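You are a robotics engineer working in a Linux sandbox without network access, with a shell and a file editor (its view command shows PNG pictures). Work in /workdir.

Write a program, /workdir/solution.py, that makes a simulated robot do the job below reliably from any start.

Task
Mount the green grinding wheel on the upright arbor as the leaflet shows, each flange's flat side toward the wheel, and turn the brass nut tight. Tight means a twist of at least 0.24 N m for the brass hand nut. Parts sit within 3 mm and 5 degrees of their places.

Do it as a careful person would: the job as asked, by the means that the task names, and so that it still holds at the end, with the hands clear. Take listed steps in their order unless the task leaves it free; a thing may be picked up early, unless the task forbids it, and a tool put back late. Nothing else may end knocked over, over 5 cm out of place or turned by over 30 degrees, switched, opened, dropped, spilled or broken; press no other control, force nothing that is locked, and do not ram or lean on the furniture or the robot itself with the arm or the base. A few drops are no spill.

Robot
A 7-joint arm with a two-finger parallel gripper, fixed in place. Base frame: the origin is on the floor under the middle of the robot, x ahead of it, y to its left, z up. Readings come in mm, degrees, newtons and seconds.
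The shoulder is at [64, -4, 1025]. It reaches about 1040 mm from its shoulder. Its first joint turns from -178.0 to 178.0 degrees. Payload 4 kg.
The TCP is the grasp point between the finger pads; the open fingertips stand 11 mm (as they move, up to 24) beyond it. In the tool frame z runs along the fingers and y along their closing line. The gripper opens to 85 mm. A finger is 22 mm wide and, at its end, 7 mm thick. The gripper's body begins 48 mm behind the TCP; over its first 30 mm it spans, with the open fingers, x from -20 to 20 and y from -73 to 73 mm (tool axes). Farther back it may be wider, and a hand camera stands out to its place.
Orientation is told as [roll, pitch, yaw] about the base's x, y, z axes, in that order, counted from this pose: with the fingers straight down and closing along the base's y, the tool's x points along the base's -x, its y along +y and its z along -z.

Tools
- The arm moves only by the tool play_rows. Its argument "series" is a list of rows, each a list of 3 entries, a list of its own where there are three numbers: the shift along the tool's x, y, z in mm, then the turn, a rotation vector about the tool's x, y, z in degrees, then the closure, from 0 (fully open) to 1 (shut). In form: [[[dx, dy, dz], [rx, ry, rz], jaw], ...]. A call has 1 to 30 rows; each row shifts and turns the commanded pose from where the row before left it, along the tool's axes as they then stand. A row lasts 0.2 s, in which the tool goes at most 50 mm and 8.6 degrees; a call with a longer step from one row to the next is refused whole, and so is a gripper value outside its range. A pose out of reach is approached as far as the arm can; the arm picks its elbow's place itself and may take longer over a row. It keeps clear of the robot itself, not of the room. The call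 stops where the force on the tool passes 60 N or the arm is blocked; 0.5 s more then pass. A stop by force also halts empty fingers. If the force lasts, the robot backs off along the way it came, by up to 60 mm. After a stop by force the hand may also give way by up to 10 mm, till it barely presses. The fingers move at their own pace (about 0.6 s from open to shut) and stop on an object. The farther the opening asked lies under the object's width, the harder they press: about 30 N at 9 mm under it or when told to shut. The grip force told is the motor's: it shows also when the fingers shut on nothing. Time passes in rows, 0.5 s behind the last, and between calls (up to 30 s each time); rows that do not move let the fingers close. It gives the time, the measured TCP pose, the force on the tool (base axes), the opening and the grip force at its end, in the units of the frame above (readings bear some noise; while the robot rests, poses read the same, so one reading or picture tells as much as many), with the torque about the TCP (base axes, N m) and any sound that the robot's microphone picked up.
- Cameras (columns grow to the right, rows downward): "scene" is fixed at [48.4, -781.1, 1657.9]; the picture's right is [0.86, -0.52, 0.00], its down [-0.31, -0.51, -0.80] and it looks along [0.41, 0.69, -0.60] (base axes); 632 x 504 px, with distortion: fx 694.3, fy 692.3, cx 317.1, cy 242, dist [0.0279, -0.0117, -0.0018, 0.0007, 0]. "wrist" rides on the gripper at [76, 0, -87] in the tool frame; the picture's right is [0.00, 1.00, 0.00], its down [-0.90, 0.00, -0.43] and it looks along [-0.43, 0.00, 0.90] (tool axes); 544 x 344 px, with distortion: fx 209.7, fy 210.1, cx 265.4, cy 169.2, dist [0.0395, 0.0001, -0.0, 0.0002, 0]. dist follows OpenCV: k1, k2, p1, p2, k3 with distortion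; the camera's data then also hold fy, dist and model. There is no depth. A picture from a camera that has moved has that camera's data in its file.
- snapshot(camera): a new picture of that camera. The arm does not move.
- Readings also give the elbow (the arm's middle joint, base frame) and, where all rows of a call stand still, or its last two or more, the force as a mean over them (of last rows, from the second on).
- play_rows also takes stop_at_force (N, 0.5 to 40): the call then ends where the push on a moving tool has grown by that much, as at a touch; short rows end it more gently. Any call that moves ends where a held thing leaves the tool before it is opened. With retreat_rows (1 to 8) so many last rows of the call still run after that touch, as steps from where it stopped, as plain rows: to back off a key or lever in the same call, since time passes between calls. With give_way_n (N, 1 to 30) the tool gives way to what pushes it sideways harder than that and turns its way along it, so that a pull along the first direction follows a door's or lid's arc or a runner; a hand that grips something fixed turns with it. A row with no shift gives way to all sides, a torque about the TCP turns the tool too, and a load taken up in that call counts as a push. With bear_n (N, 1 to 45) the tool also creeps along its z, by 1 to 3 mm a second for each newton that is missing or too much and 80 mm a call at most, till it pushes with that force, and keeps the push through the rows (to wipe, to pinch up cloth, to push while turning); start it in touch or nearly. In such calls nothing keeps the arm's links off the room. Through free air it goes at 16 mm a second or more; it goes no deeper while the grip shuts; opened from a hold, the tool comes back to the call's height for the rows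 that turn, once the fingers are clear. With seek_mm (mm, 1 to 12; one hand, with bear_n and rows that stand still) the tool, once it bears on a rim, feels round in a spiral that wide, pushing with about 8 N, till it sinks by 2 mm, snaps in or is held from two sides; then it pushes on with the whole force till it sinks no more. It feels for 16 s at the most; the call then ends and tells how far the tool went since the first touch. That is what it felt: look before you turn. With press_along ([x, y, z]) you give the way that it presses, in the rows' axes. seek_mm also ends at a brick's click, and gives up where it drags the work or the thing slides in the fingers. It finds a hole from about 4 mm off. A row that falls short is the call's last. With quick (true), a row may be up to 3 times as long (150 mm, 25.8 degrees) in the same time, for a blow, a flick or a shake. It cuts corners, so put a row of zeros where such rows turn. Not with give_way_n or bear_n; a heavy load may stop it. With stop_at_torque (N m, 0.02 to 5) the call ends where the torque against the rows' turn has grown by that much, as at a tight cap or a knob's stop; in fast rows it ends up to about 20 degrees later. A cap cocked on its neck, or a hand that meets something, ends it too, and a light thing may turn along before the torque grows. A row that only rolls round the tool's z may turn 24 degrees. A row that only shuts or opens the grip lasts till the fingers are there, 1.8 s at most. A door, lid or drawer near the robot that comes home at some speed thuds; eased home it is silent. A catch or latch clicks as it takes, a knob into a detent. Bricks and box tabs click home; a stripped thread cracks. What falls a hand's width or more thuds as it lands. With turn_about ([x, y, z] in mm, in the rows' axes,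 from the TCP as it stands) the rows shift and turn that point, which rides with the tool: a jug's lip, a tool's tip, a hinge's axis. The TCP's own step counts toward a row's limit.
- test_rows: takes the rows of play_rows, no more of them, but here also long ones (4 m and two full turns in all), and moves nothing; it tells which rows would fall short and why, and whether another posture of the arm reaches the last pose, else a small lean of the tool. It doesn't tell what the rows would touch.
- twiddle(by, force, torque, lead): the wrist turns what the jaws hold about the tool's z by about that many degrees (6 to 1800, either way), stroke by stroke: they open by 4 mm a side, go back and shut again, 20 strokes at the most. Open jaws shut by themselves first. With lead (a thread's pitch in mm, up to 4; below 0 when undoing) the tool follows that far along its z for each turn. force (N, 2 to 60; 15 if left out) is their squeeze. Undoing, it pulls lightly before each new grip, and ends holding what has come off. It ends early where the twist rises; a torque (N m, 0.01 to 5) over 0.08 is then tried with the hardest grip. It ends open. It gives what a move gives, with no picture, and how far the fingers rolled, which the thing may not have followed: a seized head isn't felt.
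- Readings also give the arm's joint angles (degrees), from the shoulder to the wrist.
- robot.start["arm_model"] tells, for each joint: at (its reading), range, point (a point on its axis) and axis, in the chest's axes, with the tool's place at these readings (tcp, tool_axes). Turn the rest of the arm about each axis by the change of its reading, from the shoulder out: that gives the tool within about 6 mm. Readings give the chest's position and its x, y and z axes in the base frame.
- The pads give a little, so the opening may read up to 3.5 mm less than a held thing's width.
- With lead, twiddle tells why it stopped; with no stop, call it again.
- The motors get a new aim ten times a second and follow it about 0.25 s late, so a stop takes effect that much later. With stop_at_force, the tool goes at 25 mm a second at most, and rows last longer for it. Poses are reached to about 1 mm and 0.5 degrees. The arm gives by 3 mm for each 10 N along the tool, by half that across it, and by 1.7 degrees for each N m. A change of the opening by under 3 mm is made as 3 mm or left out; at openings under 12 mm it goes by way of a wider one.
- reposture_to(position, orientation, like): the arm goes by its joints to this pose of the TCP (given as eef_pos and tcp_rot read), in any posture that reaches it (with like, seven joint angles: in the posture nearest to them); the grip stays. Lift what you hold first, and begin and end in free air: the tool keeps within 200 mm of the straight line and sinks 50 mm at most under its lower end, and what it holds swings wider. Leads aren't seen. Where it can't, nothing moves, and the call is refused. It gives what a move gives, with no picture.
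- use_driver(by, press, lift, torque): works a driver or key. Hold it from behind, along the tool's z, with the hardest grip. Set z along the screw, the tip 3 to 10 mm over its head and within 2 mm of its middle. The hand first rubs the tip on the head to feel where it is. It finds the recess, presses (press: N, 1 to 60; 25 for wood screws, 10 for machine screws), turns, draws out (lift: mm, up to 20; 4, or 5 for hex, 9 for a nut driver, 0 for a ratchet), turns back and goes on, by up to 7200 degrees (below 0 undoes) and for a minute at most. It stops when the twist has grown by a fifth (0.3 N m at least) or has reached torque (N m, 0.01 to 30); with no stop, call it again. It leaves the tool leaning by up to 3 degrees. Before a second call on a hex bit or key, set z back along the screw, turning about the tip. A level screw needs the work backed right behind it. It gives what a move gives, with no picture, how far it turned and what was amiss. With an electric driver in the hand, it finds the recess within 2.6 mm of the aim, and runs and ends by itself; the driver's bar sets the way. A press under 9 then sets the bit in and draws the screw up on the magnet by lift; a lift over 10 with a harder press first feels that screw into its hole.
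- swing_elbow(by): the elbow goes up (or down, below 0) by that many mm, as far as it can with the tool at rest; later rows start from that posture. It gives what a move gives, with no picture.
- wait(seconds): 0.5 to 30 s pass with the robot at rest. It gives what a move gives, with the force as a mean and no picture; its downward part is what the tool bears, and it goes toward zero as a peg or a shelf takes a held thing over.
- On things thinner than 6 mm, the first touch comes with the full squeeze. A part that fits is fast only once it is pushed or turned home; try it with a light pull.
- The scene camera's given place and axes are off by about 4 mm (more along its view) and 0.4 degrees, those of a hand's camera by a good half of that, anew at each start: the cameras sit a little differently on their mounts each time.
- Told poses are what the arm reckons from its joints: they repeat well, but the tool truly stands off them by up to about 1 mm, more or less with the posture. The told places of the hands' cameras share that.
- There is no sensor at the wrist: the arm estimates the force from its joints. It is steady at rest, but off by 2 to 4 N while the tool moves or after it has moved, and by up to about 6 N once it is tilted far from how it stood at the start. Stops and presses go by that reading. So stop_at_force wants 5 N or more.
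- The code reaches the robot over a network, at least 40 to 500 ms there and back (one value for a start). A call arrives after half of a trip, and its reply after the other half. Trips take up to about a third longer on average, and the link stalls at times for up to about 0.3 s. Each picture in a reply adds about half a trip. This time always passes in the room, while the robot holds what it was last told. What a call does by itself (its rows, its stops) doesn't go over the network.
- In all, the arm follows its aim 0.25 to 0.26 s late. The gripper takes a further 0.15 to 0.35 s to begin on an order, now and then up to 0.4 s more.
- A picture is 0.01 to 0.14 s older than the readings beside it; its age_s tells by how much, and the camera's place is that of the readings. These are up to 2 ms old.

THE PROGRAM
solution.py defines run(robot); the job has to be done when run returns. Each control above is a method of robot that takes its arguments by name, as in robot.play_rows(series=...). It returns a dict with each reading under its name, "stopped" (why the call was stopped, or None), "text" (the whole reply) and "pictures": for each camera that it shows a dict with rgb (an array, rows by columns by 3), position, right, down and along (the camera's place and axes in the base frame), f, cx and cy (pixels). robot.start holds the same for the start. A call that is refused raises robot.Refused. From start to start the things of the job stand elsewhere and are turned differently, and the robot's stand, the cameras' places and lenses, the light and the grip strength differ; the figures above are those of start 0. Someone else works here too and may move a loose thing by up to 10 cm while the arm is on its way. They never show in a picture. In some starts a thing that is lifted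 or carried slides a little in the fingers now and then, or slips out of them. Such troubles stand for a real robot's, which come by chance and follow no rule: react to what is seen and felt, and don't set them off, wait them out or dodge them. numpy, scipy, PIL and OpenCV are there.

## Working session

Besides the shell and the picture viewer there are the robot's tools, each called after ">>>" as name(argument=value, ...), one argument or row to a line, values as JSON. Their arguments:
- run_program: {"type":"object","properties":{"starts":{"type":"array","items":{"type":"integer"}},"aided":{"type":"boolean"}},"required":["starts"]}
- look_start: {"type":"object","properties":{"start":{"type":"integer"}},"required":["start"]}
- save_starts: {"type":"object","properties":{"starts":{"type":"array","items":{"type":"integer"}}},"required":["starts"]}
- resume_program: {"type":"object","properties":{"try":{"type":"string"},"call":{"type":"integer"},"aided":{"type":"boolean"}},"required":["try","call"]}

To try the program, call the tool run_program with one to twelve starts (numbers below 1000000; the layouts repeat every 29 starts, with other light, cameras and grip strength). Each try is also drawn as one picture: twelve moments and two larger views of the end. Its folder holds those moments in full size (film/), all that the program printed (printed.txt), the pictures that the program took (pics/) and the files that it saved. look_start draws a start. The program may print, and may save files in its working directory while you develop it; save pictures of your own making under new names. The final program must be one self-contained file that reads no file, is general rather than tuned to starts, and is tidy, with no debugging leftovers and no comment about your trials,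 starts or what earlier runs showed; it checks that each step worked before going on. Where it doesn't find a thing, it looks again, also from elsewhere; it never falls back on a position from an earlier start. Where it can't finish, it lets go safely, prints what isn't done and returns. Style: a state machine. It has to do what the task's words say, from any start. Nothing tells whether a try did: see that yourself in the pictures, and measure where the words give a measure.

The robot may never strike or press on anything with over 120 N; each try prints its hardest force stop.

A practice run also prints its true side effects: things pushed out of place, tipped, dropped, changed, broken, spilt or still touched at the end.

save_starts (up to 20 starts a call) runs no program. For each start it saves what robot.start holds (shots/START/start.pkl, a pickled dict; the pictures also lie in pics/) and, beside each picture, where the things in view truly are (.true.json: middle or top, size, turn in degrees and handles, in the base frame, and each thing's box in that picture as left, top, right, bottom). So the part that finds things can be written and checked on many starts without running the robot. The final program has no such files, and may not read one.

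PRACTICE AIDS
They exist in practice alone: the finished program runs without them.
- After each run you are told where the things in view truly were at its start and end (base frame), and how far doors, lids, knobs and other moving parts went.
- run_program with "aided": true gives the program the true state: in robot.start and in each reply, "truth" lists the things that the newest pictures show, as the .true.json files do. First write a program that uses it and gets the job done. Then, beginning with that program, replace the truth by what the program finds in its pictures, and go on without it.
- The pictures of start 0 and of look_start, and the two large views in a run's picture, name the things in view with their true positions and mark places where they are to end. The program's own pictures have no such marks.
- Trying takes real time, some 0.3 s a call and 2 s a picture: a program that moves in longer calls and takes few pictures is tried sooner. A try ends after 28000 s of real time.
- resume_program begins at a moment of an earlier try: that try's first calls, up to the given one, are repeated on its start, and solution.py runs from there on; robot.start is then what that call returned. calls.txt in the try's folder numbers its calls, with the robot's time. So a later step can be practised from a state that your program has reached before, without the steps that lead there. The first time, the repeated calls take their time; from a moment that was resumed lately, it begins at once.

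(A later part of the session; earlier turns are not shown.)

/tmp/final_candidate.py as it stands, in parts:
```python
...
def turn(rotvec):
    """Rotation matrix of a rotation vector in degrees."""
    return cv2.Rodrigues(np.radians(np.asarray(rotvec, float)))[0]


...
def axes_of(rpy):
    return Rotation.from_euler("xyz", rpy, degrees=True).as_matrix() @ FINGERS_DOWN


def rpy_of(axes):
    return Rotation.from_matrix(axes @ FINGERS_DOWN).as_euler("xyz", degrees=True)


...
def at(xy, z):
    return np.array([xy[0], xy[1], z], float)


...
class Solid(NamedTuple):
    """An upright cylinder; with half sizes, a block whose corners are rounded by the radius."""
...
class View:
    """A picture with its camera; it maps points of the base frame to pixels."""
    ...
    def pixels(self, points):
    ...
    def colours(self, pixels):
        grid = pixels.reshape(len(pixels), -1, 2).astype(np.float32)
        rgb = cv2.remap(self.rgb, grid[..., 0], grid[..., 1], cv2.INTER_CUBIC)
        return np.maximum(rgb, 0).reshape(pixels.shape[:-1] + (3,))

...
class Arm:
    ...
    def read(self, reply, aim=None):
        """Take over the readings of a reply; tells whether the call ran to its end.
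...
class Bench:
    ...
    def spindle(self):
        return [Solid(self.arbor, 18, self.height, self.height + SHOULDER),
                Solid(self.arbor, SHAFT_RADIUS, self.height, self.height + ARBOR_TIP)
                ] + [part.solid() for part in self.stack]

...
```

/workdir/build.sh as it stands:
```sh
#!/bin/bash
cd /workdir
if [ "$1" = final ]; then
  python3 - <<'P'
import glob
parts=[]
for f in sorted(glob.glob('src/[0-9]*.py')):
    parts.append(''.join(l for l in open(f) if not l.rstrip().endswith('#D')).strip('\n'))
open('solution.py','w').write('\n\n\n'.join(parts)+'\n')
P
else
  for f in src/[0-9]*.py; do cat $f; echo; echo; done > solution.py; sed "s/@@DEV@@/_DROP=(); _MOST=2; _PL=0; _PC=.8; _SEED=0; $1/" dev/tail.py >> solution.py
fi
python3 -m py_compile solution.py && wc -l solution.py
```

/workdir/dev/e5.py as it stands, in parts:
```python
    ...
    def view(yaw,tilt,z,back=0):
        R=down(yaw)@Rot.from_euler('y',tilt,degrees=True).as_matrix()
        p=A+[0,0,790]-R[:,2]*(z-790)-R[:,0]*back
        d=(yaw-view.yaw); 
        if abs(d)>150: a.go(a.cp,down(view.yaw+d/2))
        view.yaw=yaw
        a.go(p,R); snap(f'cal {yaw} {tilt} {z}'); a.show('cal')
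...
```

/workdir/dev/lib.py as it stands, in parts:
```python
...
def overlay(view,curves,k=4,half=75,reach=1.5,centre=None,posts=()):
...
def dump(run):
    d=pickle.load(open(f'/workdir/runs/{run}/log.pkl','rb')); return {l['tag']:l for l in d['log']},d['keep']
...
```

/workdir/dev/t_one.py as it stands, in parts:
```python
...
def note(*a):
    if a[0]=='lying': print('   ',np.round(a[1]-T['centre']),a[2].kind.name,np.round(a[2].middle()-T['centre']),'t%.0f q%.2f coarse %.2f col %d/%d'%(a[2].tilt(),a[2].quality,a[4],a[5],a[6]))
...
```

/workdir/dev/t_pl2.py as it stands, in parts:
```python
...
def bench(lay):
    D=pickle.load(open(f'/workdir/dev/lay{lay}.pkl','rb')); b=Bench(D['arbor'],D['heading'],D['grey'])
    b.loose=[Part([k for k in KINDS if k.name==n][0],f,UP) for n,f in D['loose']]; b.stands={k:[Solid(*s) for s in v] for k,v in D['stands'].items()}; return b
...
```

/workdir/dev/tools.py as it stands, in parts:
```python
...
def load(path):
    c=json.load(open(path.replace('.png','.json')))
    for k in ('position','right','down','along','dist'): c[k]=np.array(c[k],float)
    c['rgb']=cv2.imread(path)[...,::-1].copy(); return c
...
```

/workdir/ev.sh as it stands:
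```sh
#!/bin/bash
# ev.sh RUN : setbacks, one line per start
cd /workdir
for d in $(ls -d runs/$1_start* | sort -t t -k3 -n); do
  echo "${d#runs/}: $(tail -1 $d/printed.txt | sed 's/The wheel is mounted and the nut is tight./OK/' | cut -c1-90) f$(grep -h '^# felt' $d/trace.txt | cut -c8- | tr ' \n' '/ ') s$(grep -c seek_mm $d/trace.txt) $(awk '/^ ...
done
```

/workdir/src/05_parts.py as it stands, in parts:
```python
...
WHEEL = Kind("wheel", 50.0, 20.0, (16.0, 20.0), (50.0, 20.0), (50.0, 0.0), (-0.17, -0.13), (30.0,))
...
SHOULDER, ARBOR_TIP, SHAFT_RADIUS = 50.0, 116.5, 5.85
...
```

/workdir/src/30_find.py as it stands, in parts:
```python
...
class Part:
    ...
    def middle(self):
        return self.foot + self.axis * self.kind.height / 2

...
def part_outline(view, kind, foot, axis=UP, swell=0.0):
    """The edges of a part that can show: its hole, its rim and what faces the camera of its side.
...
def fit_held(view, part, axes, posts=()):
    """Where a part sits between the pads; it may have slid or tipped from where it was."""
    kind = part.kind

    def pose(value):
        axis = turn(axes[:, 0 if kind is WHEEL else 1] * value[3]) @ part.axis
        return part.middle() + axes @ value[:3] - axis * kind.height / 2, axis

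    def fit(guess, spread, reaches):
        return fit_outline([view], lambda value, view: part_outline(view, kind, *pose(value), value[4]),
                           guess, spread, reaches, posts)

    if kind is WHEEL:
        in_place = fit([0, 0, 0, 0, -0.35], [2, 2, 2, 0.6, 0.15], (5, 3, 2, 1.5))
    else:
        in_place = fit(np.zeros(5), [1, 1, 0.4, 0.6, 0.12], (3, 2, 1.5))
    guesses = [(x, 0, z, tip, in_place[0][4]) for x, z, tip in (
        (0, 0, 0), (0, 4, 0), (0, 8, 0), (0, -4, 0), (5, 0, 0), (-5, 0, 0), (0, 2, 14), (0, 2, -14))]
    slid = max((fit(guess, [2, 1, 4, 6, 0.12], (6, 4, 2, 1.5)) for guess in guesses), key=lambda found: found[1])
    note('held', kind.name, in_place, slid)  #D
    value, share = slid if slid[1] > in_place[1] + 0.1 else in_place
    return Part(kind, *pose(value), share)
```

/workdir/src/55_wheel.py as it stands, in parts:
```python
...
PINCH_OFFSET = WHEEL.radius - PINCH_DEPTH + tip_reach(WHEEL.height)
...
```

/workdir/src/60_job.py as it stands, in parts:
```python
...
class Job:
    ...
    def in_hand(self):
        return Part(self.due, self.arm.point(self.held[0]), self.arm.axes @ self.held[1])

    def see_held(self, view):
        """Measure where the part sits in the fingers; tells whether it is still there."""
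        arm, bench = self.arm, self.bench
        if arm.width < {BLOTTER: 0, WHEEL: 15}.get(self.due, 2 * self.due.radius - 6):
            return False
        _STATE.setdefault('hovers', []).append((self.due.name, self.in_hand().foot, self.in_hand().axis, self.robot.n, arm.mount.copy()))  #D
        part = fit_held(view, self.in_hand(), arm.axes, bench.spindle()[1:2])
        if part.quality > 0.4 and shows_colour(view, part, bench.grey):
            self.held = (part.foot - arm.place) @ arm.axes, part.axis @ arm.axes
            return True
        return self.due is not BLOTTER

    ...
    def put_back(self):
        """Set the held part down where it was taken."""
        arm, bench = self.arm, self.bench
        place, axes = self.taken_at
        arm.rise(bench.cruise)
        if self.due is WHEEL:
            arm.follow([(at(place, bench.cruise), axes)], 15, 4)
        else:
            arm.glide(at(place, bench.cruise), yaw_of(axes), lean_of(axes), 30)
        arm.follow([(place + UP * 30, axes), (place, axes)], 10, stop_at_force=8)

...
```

```bash
cd /workdir/dev; cat > t_wset.py <<'P'
from lib import *
S=[]
for d in sorted(glob.glob('/workdir/runs/0[123]*_start*/log.pkl')):
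    if int(d.split('/')[-2][:3])<15: continue
    try: D=pickle.load(open(d,'rb'))
    except Exception as e: continue
    if not isinstance(D,dict): continue
    H={h[3]:h for h in D['keep'].get('hovers',[]) if h[0]=='wheel' and len(h)>4}
    k=0
    for e in D['log']:
        if e['tag'] in H and 'truth' in e:
            T={t['name']:t for t in e['truth']}
            if 'green grinding wheel' not in T: continue
            pic=dict(e['pictures']['wrist'])
            S.append(dict(run=d.split('/')[-2],k=k,pic=pic,pose=e['pose'],mount=H[e['tag']][4],true=np.array(T['green grinding wheel']['centre'],float),tilt=T['green grinding wheel'].get('tilt'),arbor=D['keep']['cal'][1],state=e['state'],
              bush=T.get('reducing bush',{}).get('centre'))); k+=1
pickle.dump(S,open('/tmp/wset.pkl','wb')); print(len(S),PINCH_OFFSET)
O=[]
for s in S:
    ax=axes_of(s['pose']['tcp_rot']); o=(s['true']-s['pose']['eef_pos'])@ax-[0,0,PINCH_OFFSET]; O.append(o)
O=np.array(O); print(O.mean(0),O.std(0))
for s,o in zip(S,O):
    if np.abs(o-O.mean(0)).max()>2.6: print(s['run'],s['k'],o,s['tilt'])
P
python3 t_wset.py
```

```text
204 57.32815181521383
[ 1.41 -0.08 -1.06] [1.27 0.61 1.35]
016_start13 0 [ 1.14 -0.2   2.27] 1
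016_start13 1 [ 2.   -0.7   2.26] 1
016_start14 1 [ 0.75  0.31 -3.8 ] 0
018_start28 1 [-1.79 -0.3  -0.58] 1
019_start29 0 [4.13 0.41 1.43] 1
019_start29 1 [4.06 0.91 1.21] 1
019_start34 2 [ 4.21 -0.22 -1.55] 1
019_start34 3 [ 4.16 -0.47 -1.51] 8
019_start34 5 [ 5.24 -0.64 -1.96] 8
020_start42 1 [-1.41  0.61 -0.57] 1
020_start43 1 [ 2.09 -0.   -3.93] 0
020_start47 0 [-1.72 -1.4   0.45] 2
020_start47 1 [-1.57 -0.39  1.36] 1
022_start69 0 [ 0.91 -0.11 -5.49] 1
022_start69 1 [ 0.39 -0.81 -4.48] 1
026_start73 0 [4.85 1.48 2.54] 1
026_start73 1 [4.76 0.7  1.97] 1
027_start81 0 [2.38 0.31 3.93] 0
027_start81 1 [2.12 0.01 3.46] 0
```

```bash
cd /workdir/dev; python3 - <<'P'
import pickle,glob,json,cv2,numpy as np
from scipy.spatial.transform import Rotation
S=pickle.load(open('/tmp/wset.pkl','rb'))
print(S[0]['pic'].keys(), sum(s['k']==0 for s in S))
P
cat > t_wfit.py <<'P'
from lib import *
S=[s for s in pickle.load(open('/tmp/wset.pkl','rb')) if (s['tilt'] or 0)<4]
def prep(s):
    r=s['pose']; place=np.array(r['eef_pos']); ax=axes_of(r['tcp_rot'])
    v=View(s['pic'],s['mount'],(place,ax,r['grip_width']))
    side=1 if ax[2,1]>0 else -1
    part=Part(WHEEL,place+ax[:,2]*PINCH_OFFSET-side*ax[:,1]*10,side*ax[:,1])
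    posts=[Solid(s['arbor'],SHAFT_RADIUS,s['arbor'][2],s['arbor'][2]+ARBOR_TIP)]
    return v,part,ax,posts
def evaluate(fit,shift=(0,0,0),show=6):
    E=[];Q=[]
    for s in S:
        v,part,ax,posts=prep(s); part.foot=part.foot+ax@np.array(shift,float)
        p=fit(v,part,ax,posts); E.append(((p.middle()-s['true'])@ax)[[0,2]]); Q.append(p.quality)
    E=np.array(E); m=np.median(E,0); n=np.linalg.norm(E-m,axis=1)
    print('shift',shift,'median',m,'sd',E.std(0),'pct',np.percentile(n,[50,90,97,100]),'q',np.percentile(Q,[0,5,50]))
    if show: print('  ',[(int(i),S[i]['run'],E[i].round(1).tolist()) for i in np.argsort(-n)[:show]])
    return E
if __name__=='__main__':
    evaluate(fit_held)
P
python3 t_wfit.py
```

```text
dict_keys(['position', 'right', 'down', 'along', 'f', 'cx', 'cy', 'fy', 'dist', 'model', 'age_s', 'rgb']) 98
shift (0, 0, 0) median [ 0.14 -0.51] sd [1.21 1.36] pct [1.32 2.55 3.14 8.03] q [0.71 0.77 0.86]
   [(54, '019_start29', [-5.6, 5.1]), (55, '019_start29', [-4.9, 3.8]), (183, '028_start87', [-2.6, 3.8]), (184, '028_start87', [-2.0, 3.6]), (115, '022_start69', [0.1, 4.1]), (116, '022_start69', [-0.2, 3.9])]
```

```bash
cd /workdir/dev; cat > t_wov.py <<'P'
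from t_wfit import *
T=[]
for i in (54,183,115,10,100,150):
    s=S[i]; v,part,ax,posts=prep(s)
    p=fit_held(v,part,ax,posts)
    im=overlay(v,part_outline(v,WHEEL,p.foot,p.axis,-0.2),k=4,half=85,centre=v.pixels(part.middle()))[:,190:490]
    T.append(im)
cv2.imwrite('/tmp/o.png',np.hstack(T))
P
python3 t_wov.py
```

```text
(no output)
```

View /tmp/o.png

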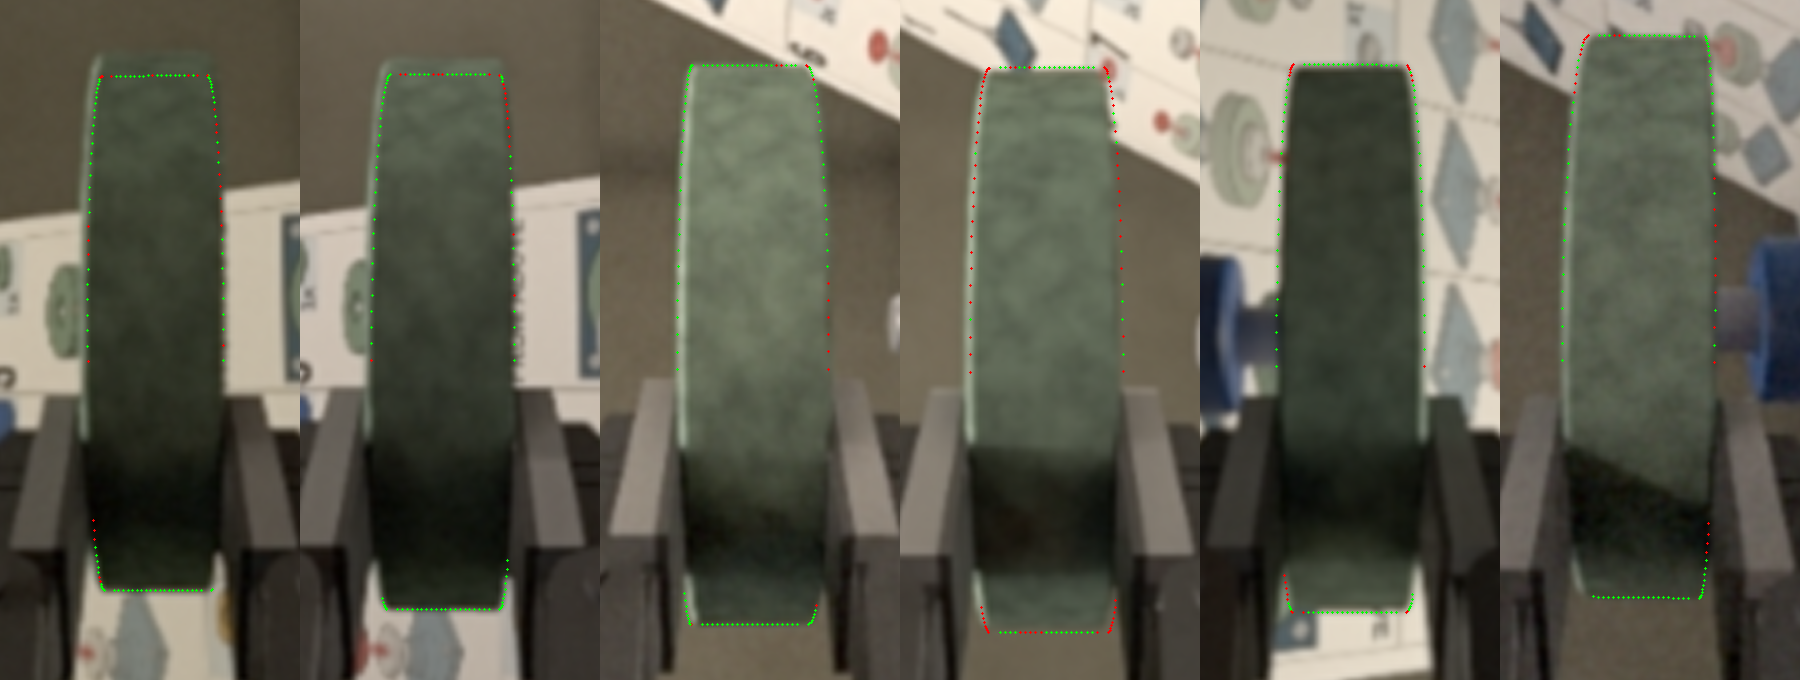

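```bash
cd /workdir/dev; cat > t_wfit2.py <<'P'
from t_wfit import *
def make(chroma=4,sat=0.12,prior=4.0,w=3,signed=True,swell=0.0,span=5.0):
    def fit(view,part,axes,posts=()):
        eye=view.place+part.axis*((part.middle()-view.place)@part.axis)
        distance=np.linalg.norm(part.middle()-eye)
        ahead=(part.middle()-eye)/distance; across=np.cross(part.axis,ahead)
        half=math.asin(WHEEL.radius/distance)
        steps=np.radians(np.arange(-span,span+.01,0.1))
        ends=[];Q=[]
        for sign in (1,-1):
            angle=sign*(half+steps)[:,None,None]
            points=eye+distance*math.cos(half)*(np.cos(angle)*ahead+np.sin(angle)*across)+np.linspace(-7,7,21)[:,None]*part.axis
            rgb=view.colours(view.pixels(points))
            log=np.log(rgb+8)
            step=log[2*w:]-log[:-2*w]      # outward
            green=-(step[...,1]-(step[...,0]*.75+step[...,2]*.25))
            light=step.mean(-1)
            if signed=='med':
                score=np.minimum(np.abs(np.median(light,1)),sat*3)+chroma*np.median(green,1)
            else:
                score=np.tanh(np.abs(light.mean(1))/sat/3)*sat*3+chroma*green.mean(1)
            merit=score/(1+(np.degrees(steps[w:-w])/prior)**2)
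            b=merit.argmax()
            # refine on the plain colour slope
            slope=np.linalg.norm((rgb[2*w:]-rgb[:-2*w]).mean(1),axis=1)
            lo,hi=max(b-3,0),b+4
            ww=np.maximum(slope[lo:hi]-.6*slope[lo:hi].max(),0)
            ends.append(sign*(half+(steps[w:-w][lo:hi]*ww).sum()/ww.sum())); Q.append(score[b])
        mid,h=(ends[0]+ends[1])/2,(ends[0]-ends[1])/2
        middle=eye+(WHEEL.radius+swell)/math.sin(h)*(math.cos(mid)*ahead+math.sin(mid)*across)
        return Part(WHEEL,middle-part.axis*10,part.axis,min(Q))
    return fit
if __name__=='__main__':
    for kw in (dict(),dict(chroma=2),dict(chroma=8),dict(sat=.05),dict(sat=.05,signed='med'),dict(w=5)):
        print(kw); evaluate(make(**kw),show=4)
P
python3 t_wfit2.py
```

```text
{}
shift (0, 0, 0) median [-0.58  0.95] sd [1.09 1.14] pct [1.32 2.43 2.76 3.48] q [0.32 0.43 0.73]
   [(80, '020_start42', [2.7, -0.2]), (20, '018_start11', [1.7, -1.4]), (116, '022_start69', [-0.2, 4.1]), (115, '022_start69', [0.7, 3.8])]
{'chroma': 2}
shift (0, 0, 0) median [-0.55  0.87] sd [1.15 1.17] pct [1.35 2.42 3.21 4.58] q [0.18 0.27 0.53]
   [(104, '021_start55', [1.7, -3.1]), (133, '025_start69', [2.6, -2.0]), (143, '026_start69', [2.7, -1.3]), (108, '021_start57', [2.7, -0.8])]
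{'chroma': 8}
shift (0, 0, 0) median [-0.58  0.91] sd [1.07 1.14] pct [1.36 2.38 2.78 3.47] q [0.59 0.76 1.14]
   [(80, '020_start42', [2.7, -0.2]), (116, '022_start69', [-0.2, 4.1]), (104, '021_start55', [0.6, -2.0]), (115, '022_start69', [0.7, 3.8])]
{'sat': 0.05}
shift (0, 0, 0) median [-0.63  1.01] sd [1.08 1.15] pct [1.32 2.43 2.79 3.55] q [0.32 0.41 0.56]
   [(80, '020_start42', [2.7, -0.2]), (116, '022_start69', [-0.2, 4.1]), (115, '022_start69', [0.7, 3.8]), (108, '021_start57', [2.1, -0.2])]
{'sat': 0.05, 'signed': 'med'}
shift (0, 0, 0) median [-0.64  1.01] sd [1.08 1.16] pct [1.38 2.4  2.8  3.64] q [0.35 0.45 0.58]
   [(80, '020_start42', [2.7, -0.4]), (104, '021_start55', [0.5, -1.9]), (116, '022_start69', [-0.3, 4.1]), (115, '022_start69', [0.7, 3.8])]
{'w': 5}
shift (0, 0, 0) median [-0.7   1.25] sd [1.11 1.15] pct [1.35 2.5  2.71 3.7 ] q [0.42 0.59 0.85]
   [(80, '020_start42', [2.8, -0.1]), (108, '021_start57', [2.1, -0.1]), (116, '022_start69', [-0.3, 4.3]), (115, '022_start69', [0.7, 3.9])]
```

```bash
cd /workdir; python3 - <<'P'
def sub(f,a,b):
    s=open(f).read(); assert s.count(a)==1,(f,a,s.count(a)); open(f,'w').write(s.replace(a,b))
f='src/30_find.py'
sub(f,"axis = turn(axes[:, 0 if kind is WHEEL else 1] * value[3]) @ part.axis","axis = turn(axes[:, 1] * value[3]) @ part.axis")
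sub(f,"""    if kind is WHEEL:
        in_place = fit([0, 0, 0, 0, -0.35], [2, 2, 2, 0.6, 0.15], (5, 3, 2, 1.5))
    else:
        in_place = fit(np.zeros(5), [1, 1, 0.4, 0.6, 0.12], (3, 2, 1.5))
""","""    in_place = fit(np.zeros(5), [1, 1, 0.4, 0.6, 0.12], (3, 2, 1.5))
""")
s=open(f).read().rstrip('\n')+'''


def fit_pinched(view, wheel):
    """Where the wheel sits in the pinch, which the camera sees edge on. The wheel is mottled and
    may be as bright as what lies behind it, so its two ends are sought where the green stops."""
    eye = view.place + wheel.axis * ((wheel.middle() - view.place) @ wheel.axis)
    distance = np.linalg.norm(wheel.middle() - eye)
    half = math.asin(WHEEL.radius / distance)
    offsets = np.radians(np.arange(-5, 5.01, 0.1))

    def ray(angle):
        ahead = (wheel.middle() - eye) / distance
        return np.cos(angle) * ahead + np.sin(angle) * np.cross(wheel.axis, ahead)

    def end(sign):
        points = eye + distance * math.cos(half) * ray(sign * (half + offsets)[:, None, None])
        rgb = view.colours(view.pixels(points + np.linspace(-7, 7, 21)[:, None] * wheel.axis))
        step = np.log((rgb[6:] + 8) / (rgb[:-6] + 8)).mean(1)
        score = step @ [6, -8, 2] + 0.36 * np.tanh(np.abs(step.mean(1)) / 0.36)
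        best = (score / (1 + (np.degrees(offsets[3:-3]) / 4) ** 2)).argmax()
        near = slice(max(best - 3, 0), best + 4)
        slope = np.linalg.norm((rgb[6:] - rgb[:-6]).mean(1), axis=1)[near]
        weights = np.maximum(slope - 0.6 * slope.max(), 1e-9)
        return half + np.average(offsets[3:-3][near], weights=weights), score[best]

    (left, right), scores = zip(end(1), end(-1))
    seeming_radius = WHEEL.radius - 0.4     # blur wears the edge down
    middle = eye + seeming_radius / math.sin((left + right) / 2) * ray((left - right) / 2)
    note('pinched', middle - wheel.middle(), scores)  #D
    return Part(WHEEL, middle - wheel.axis * WHEEL.height / 2, wheel.axis, min(scores))
'''
open(f,'w').write(s)
sub('src/60_job.py',"""        part = fit_held(view, self.in_hand(), arm.axes, bench.spindle()[1:2])
        if part.quality""","""        if self.due is WHEEL:
            part = fit_pinched(view, self.in_hand())
        else:
            part = fit_held(view, self.in_hand(), arm.axes, bench.spindle()[1:2])
        if part.quality""")
P
cd dev; cat > t_wfit3.py <<'P'
from t_wfit import *
fit=lambda v,p,ax,posts: fit_pinched(v,p)
E=evaluate(fit,show=0)
for sh in ((7,0,0),(-7,0,0),(0,0,8),(0,0,-8),(6,0,7),(-6,0,-7)): evaluate(fit,sh,show=0)
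# error relative to the arbor as the program knows it
R=[]
for s,e in zip(S,E):
    if s['bush'] is None: continue
    D=[l for l in open(f"/workdir/runs/{s['run']}/trace.txt").read().split('# STATE pinch_wheel')[0].split('\n') if l.startswith('# seated')]
    import re
    n=np.array(re.findall(r'-?\d+\.\d+',D[-1]),float); arbor=n[:3]-n[4:7]
    ax=axes_of(s['pose']['tcp_rot']); R.append(e-(at(arbor[:2]-np.array(s['bush'][:2]),0)@ax)[[0,2]])
R=np.array(R); print('relative',len(R),np.median(R,0),R.std(0))
# the pictures of the try that went astray
d='/workdir/runs/033_start218'
calls=[l.split() for l in open(d+'/calls.txt') if l[0].isdigit()]
F=[f for f in sorted(glob.glob(d+'/pics/*.png')) if not f.split('/')[-1].startswith('000')]
m=dict(zip([int(c[0]) for c in calls if c[3]=='snapshot'],F)); s0=[s for s in S if s['run']=='035_start218'][0]
ax0=axes_of(s0['pose']['tcp_rot']); C0=np.array([s0['pic'][k] for k in('right','down','along')]).T
for w in (98,100,187,274,361,448):
    j=json.load(open(m[w][:-3]+'json')); j['rgb']=cv2.imread(m[w])[...,::-1]
    ax=np.array([j[k] for k in('right','down','along')]).T@C0.T@ax0
    place=np.array(j['position'])-ax@((np.array(s0['pic']['position'])-s0['pose']['eef_pos'])@ax0)
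    v,part,ax,_=prep(dict(s0,pic=j,pose=dict(eef_pos=place,tcp_rot=rpy_of(ax),grip_width=20)))
    p=fit_pinched(v,part); print(w,(p.middle()-place)@ax,round(p.quality,2))
print('true at 105',(np.array([584,20,833])-[541.1,-14.2,832.8])@axes_of([-90.5,.1,130]))
P
python3 t_wfit3.py
```

```text
shift (0, 0, 0) median [ 0.   -0.24] sd [1.08 1.14] pct [1.38 2.4  2.75 3.48] q [0.59 0.76 1.14]
shift (7, 0, 0) median [ 0.05 -0.16] sd [1.09 1.15] pct [1.39 2.43 2.79 3.47] q [0.58 0.76 1.14]
shift (-7, 0, 0) median [-0.07 -0.19] sd [1.08 1.14] pct [1.31 2.35 2.69 3.62] q [0.59 0.75 1.13]
shift (0, 0, 8) median [-0.01 -0.14] sd [1.09 1.16] pct [1.38 2.43 2.71 3.57] q [0.62 0.76 1.13]
shift (0, 0, -8) median [-0.04 -0.23] sd [1.06 1.13] pct [1.31 2.39 2.69 3.44] q [0.57 0.76 1.14]
shift (6, 0, 7) median [ 0.06 -0.12] sd [1.09 1.87] pct [ 1.36  2.49  2.99 16.7 ] q [0.59 0.75 1.13]
shift (-6, 0, -7) median [-0.03 -0.17] sd [1.12 2.58] pct [ 1.35  2.5   2.92 30.55] q [0.17 0.75 1.13]
relative 197 [ 0.07 -0.17] [0.91 1.22]
98 [ 1.12 -0.   53.99] 1.12
100 [ 1.17  0.   53.84] 1.01
187 [ 0.29 -0.   54.29] 1.16
274 [ 0.27 -0.   54.32] 1.19
361 [ 0.22 -0.   54.28] 1.16
448 [-5.2  -0.   55.38] 1.12
true at 105 [ 1.38  0.28 54.85]
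```

```bash
cd /workdir; cat > dev/sig.py <<'P'
import itertools,glob,sys
for d in sorted(sum((glob.glob(f'/workdir/runs/{r}_start*') for r in sys.argv[2:]),[])):
    calls=[l.split() for l in open(d+'/calls.txt') if l[0].isdigit()]
    if len(calls)<int(sys.argv[1]): continue
    s=''
    for k,g in itertools.groupby(calls,key=lambda c:c[3]):
        n=len(list(g))
        s+=(f"{n}" if n>1 else '') if k=='play_rows' else {'snapshot':'.','reposture_to':'R','test_rows':'?','twiddle':'T'}.get(k,k)*n
    print(d.split('start')[-1],s[13:].replace('.....','v'))
P
python3 dev/sig.py 203 031 033 034; python3 dev/sig.py 0 034 | head -2 | tail -1
```

```text
200 2..5v....5.8...8.8...5.8.R?..4..8R...8.8...5.8...5.5TTTT23.
201 2..4v....5.8...8.8...5.8.R?..4..8R...6.8...5.8...5.5TTTT23.
202 2..2v..5.8...8.8...5.8.R?..4..9R...8.8...5.8.2..6.5TTTT23.
206 2..5.8...8.8...5.8.R?..4..29R...6.8...5.8...5.5TTTT23.
208 2..5.8...6.8...2v..5.8.R?..4..9R...6.8...5.8...5.5TTTT23.
209 2..5v....5.8...8.8...2v..5.8.R?..4..8R...6.8.2..6v..2..6.8...5v....4RR?6Rvvvvv4RRRv..4RR?3Rv..5.7TTTT23.
211 2..5.8...6.8...5.8.R?..4..23R...6.8...5.9...5.5TTTT23.
212 2..5.9...8.8...5.8.R?..4..29R...8.8...5.9...5.5TTTT23.
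213 2..5v....5.8...6.8...5.8.R?..4..8R...6.8...5v....5.8...5.5TTTT23.
218 2..5.8...8.8...5.8.R?..4..86.86.86.86.8R...6.8...5.8.2..6.7TTTT23.
221 2..5.8.2..17.8...5.8.R?..5..8R...6.8...5.8...5.5TTTT23.
227 2..2v..5.8...10.8.2..6.8.R?..4..8R...8.8...5.8...5.5TTTT23.
228 2..5.8...6.8...5.8.R?..4..8R...8.8.2..6.8...2v..5.5TTTT23.
222 2..5.8...6.8...5.8.R?..4..8R...6.8...5.8...5.5TTTT23.
```

```bash
cd /workdir; ./build.sh
```

```text
1748 solution.py
```

>>> run_program(
  starts=[206,211,212,218,38,83],
  aided=true,
)

```text
start 206: the program ran to its end; ended at 600 s after 197 calls; force stops 0; side effects: none; picture: runs/037_start206/film.png
truly, at the start (base frame, mm): wheel flange middle [525.0, 331.0, 746.0], turned -87.0 degrees; paper blotter middle [453.0, 207.0, 758.0], turned -73.0 degrees; reducing bush middle [664.0, 89.0, 749.0], turned 82.0 degrees; green grinding wheel middle [632.0, -14.0, 780.0], turned -90.0 degrees; paper blotter middle [480.0, 121.0, 758.0], turned -73.0 degrees; wheel flange middle [430.0, 409.0, 747.0], turned 52.0 degrees; brass hand nut middle [509.0, 47.0, 748.0], turned -176.0 degrees; orange scrap tray middle [570.0, -175.0, 755.0], turned 0.0 degrees; round wooden prop middle [632.0, -14.0, 755.0], turned -90.0 degrees; clamp plate middle [475.0, -325.0, 744.0], turned -90.0 degrees; blotter rest middle [467.0, 164.0, 751.0], turned -73.0 degrees
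truly, at the end (base frame, mm): paper blotter middle [635.0, 180.0, 824.0], turned -95.0 degrees; green grinding wheel middle [636.0, 180.0, 814.0], turned -72.0 degrees; wheel flange middle [635.0, 180.0, 831.0], turned 16.0 degrees; brass hand nut middle [635.0, 180.0, 846.0], turned 171.0 degrees; blotter rest middle [467.0, 164.0, 751.0], turned -73.0 degrees; round wooden prop middle [632.0, -15.0, 755.0], turned -90.0 degrees; arbor leaflet middle [874.0, 124.0, 873.0], turned -75.0 degrees
The wheel is mounted and the nut is tight.

start 211: the program ran to its end; ended at 570 s after 194 calls; force stops 0; side effects: none; picture: runs/037_start211/film.png
truly, at the start (base frame, mm): wheel flange middle [621.0, 353.0, 746.0], turned -84.0 degrees; paper blotter middle [513.0, 189.0, 758.0], turned -82.0 degrees; reducing bush middle [682.0, -71.0, 749.0], turned -89.0 degrees; green grinding wheel middle [614.0, -65.0, 780.0], turned -70.0 degrees; paper blotter middle [525.0, 100.0, 758.0], turned -82.0 degrees; wheel flange middle [535.0, 288.0, 747.0], turned 126.0 degrees; brass hand nut middle [537.0, -138.0, 748.0], turned 35.0 degrees; blotter rest middle [519.0, 145.0, 751.0], turned -82.0 degrees
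truly, at the end (base frame, mm): paper blotter middle [684.0, 80.0, 824.0], turned -91.0 degrees; green grinding wheel middle [686.0, 80.0, 814.0], turned -65.0 degrees; wheel flange middle [685.0, 80.0, 831.0], turned 107.0 degrees; brass hand nut middle [685.0, 80.0, 846.0], turned 40.0 degrees; blotter rest middle [519.0, 145.0, 751.0], turned -82.0 degrees; round wooden prop middle [615.0, -65.0, 755.0], turned -70.0 degrees; arbor leaflet middle [912.0, 109.0, 873.0], turned -104.0 degrees
The wheel is mounted and the nut is tight.

start 212: the program ran to its end; ended at 679 s after 232 calls; force stops 0; side effects: none; picture: runs/037_start212/film.png
truly, at the start (base frame, mm): wheel flange middle [635.0, 428.0, 746.0], turned -107.0 degrees; paper blotter middle [457.0, 331.0, 758.0], turned -82.0 degrees; reducing bush middle [668.0, 10.0, 749.0], turned 137.0 degrees; green grinding wheel middle [613.0, 110.0, 780.0], turned -103.0 degrees; paper blotter middle [469.0, 241.0, 758.0], turned -82.0 degrees; wheel flange middle [463.0, 478.0, 747.0], turned 102.0 degrees; brass hand nut middle [493.0, 119.0, 748.0], turned -40.0 degrees; orange scrap tray middle [570.0, -125.0, 755.0], turned 0.0 degrees; round wooden prop middle [613.0, 110.0, 755.0], turned -103.0 degrees; clamp plate middle [475.0, -275.0, 744.0], turned -90.0 degrees; blotter rest middle [463.0, 286.0, 751.0], turned -82.0 degrees
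truly, at the end (base frame, mm): paper blotter middle [635.0, 230.0, 824.0], turned -93.0 degrees; green grinding wheel middle [636.0, 230.0, 814.0], turned -119.0 degrees; wheel flange middle [635.0, 230.0, 831.0], turned 65.0 degrees; brass hand nut middle [635.0, 230.0, 846.0], turned -64.0 degrees; blotter rest middle [463.0, 286.0, 751.0], turned -82.0 degrees; round wooden prop middle [614.0, 110.0, 755.0], turned -103.0 degrees
The wheel is mounted and the nut is tight.

start 218: the program ran to its end; ended at 566 s after 196 calls; force stops 0; side effects: none; picture: runs/037_start218/film.png
truly, at the start (base frame, mm): wheel flange middle [525.0, 327.0, 746.0], turned -113.0 degrees; paper blotter middle [443.0, 95.0, 758.0], turned -86.0 degrees; reducing bush middle [432.0, -75.0, 749.0], turned -22.0 degrees; green grinding wheel middle [558.0, -137.0, 780.0], turned -116.0 degrees; paper blotter middle [449.0, 5.0, 758.0], turned -86.0 degrees; wheel flange middle [508.0, 197.0, 747.0], turned -124.0 degrees; brass hand nut middle [677.0, 75.0, 748.0], turned 5.0 degrees; blotter rest middle [446.0, 50.0, 751.0], turned -86.0 degrees
truly, at the end (base frame, mm): paper blotter middle [584.0, 30.0, 824.0], turned -86.0 degrees; green grinding wheel middle [585.0, 31.0, 814.0], turned -111.0 degrees; wheel flange middle [585.0, 30.0, 831.0], turned -134.0 degrees; brass hand nut middle [585.0, 30.0, 846.0], turned 74.0 degrees; blotter rest middle [446.0, 50.0, 751.0], turned -86.0 degrees; round wooden prop middle [558.0, -136.0, 755.0], turned -116.0 degrees
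The wheel is mounted and the nut is tight.

start 38: the program ran to its end; ended at 667 s after 221 calls; force stops 0; side effects: none; picture: runs/037_start38/film.png
truly, at the start (base frame, mm): wheel flange middle [635.0, 428.0, 746.0], turned -107.0 degrees; paper blotter middle [457.0, 331.0, 758.0], turned -82.0 degrees; reducing bush middle [668.0, 10.0, 749.0], turned 137.0 degrees; green grinding wheel middle [613.0, 110.0, 780.0], turned -103.0 degrees; paper blotter middle [469.0, 241.0, 758.0], turned -82.0 degrees; wheel flange middle [463.0, 478.0, 747.0], turned 102.0 degrees; brass hand nut middle [493.0, 119.0, 748.0], turned -40.0 degrees; blotter rest middle [463.0, 286.0, 751.0], turned -82.0 degrees
truly, at the end (base frame, mm): paper blotter middle [635.0, 230.0, 824.0], turned -92.0 degrees; green grinding wheel middle [636.0, 229.0, 814.0], turned -119.0 degrees; wheel flange middle [636.0, 230.0, 831.0], turned 66.0 degrees; brass hand nut middle [635.0, 230.0, 846.0], turned 102.0 degrees; blotter rest middle [463.0, 286.0, 751.0], turned -82.0 degrees; round wooden prop middle [614.0, 110.0, 755.0], turned -103.0 degrees
The wheel is mounted and the nut is tight.

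start 83: the program ran to its end; ended at 736 s after 234 calls; force stops 0; side effects: none; picture: runs/037_start83/film.png
truly, at the start (base frame, mm): wheel flange middle [500.0, 277.0, 746.0], turned -72.0 degrees; paper blotter middle [463.0, 97.0, 758.0], turned -97.0 degrees; reducing bush middle [651.0, 147.0, 749.0], turned -141.0 degrees; green grinding wheel middle [566.0, -181.0, 780.0], turned -56.0 degrees; paper blotter middle [452.0, 8.0, 758.0], turned -97.0 degrees; wheel flange middle [665.0, 230.0, 747.0], turned -78.0 degrees; brass hand nut middle [618.0, -59.0, 748.0], turned 42.0 degrees; blotter rest middle [457.0, 52.0, 751.0], turned -97.0 degrees
truly, at the end (base frame, mm): paper blotter middle [635.0, 30.0, 824.0], turned -88.0 degrees; green grinding wheel middle [636.0, 30.0, 814.0], turned -52.0 degrees; wheel flange middle [635.0, 30.0, 831.0], turned 41.0 degrees; brass hand nut middle [635.0, 30.0, 846.0], turned 172.0 degrees; blotter rest middle [457.0, 52.0, 751.0], turned -97.0 degrees; round wooden prop middle [566.0, -181.0, 755.0], turned -56.0 degrees
The wheel is mounted and the nut is tight.
```

```bash
cd /workdir; r=$(ls runs | tail -1 | cut -c1-3); ./ev.sh $r; for f in runs/${r}_start*/trace.txt; do echo $f $(grep -h "^# pinched\|^# wheel gap" $f | cut -c3- | tr '\n' ' '); done
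```

```text
037_start38: OK f4/4  s0 [166 nut has been moved]
037_start83: OK f5/4  s0 [157 nut has been moved][176 nut has slipped][180 nut is not on the arbor]
037_start206: OK f3/4  s0 
037_start211: OK f3/4  s0 
037_start212: OK f2/4  s0 [30 lower flange has been moved]
037_start218: OK f4/4  s0 
runs/037_start206/trace.txt pinched [-2.69 0.04 -0.00] (1.50 1.38) pinched [-0.60 0.31 -0.00] (1.68 1.31) wheel gap -0.17
runs/037_start211/trace.txt pinched [-0.92 -1.90 -0.00] (1.01 1.35) pinched [-0.25 -0.33 -0.00] (0.86 1.31) wheel gap -0.55
runs/037_start212/trace.txt pinched [-0.66 0.44 0.01] (1.05 1.26) pinched [-0.12 0.82 -0.00] (1.06 1.04) wheel gap 17.45 wheel gap 18.25 wheel gap 18.15 wheel gap -0.45
runs/037_start218/trace.txt pinched [-0.93 -1.65 -0.00] (1.19 1.06) pinched [0.26 -0.18 0.00] (1.00 1.57) wheel gap -0.46
runs/037_start38/trace.txt pinched [-0.41 1.58 -0.00] (1.26 1.39) pinched [-0.32 0.07 -0.00] (1.20 1.33) wheel gap 15.51 wheel gap 17.21 wheel gap -0.99
runs/037_start83/trace.txt pinched [-1.19 -2.33 0.00] (1.18 1.25) pinched [-0.32 0.18 0.00] (1.17 1.27) wheel gap -1.54
```

```bash
cd /workdir; ./build.sh final; grep -c "note(\|_STATE\|#D\|truth\|open(\|pickle" solution.py; awk 'length>116' solution.py | wc -l; cp solution.py /tmp/final_candidate.py; cp solution.py dev/final_v2.py; diff runs/031_start200/solution.py solution.py | grep -c '^[<>]'; sed -n '/^def fit_held/,/^# -----/p' solution.py | head -24
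```

```text
1667 solution.py
0
0
41
def fit_held(view, part, axes, posts=()):
    """Where a part sits between the pads; it may have slid or tipped from where it was."""
    kind = part.kind

    def pose(value):
        axis = turn(axes[:, 1] * value[3]) @ part.axis
        return part.middle() + axes @ value[:3] - axis * kind.height / 2, axis

    def fit(guess, spread, reaches):
        return fit_outline([view], lambda value, view: part_outline(view, kind, *pose(value), value[4]),
                           guess, spread, reaches, posts)

    in_place = fit(np.zeros(5), [1, 1, 0.4, 0.6, 0.12], (3, 2, 1.5))
    guesses = [(x, 0, z, tip, in_place[0][4]) for x, z, tip in (
        (0, 0, 0), (0, 4, 0), (0, 8, 0), (0, -4, 0), (5, 0, 0), (-5, 0, 0), (0, 2, 14), (0, 2, -14))]
    slid = max((fit(guess, [2, 1, 4, 6, 0.12], (6, 4, 2, 1.5)) for guess in guesses), key=lambda found: found[1])
    value, share = slid if slid[1] > in_place[1] + 0.1 else in_place
    return Part(kind, *pose(value), share)


def fit_pinched(view, wheel):
    """Where the wheel sits in the pinch, which the camera sees edge on. The wheel is mottled and
    may be as bright as what lies behind it, so its two ends are sought where the green stops."""
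    eye = view.place + wheel.axis * ((wheel.middle() - view.place) @ wheel.axis)
```

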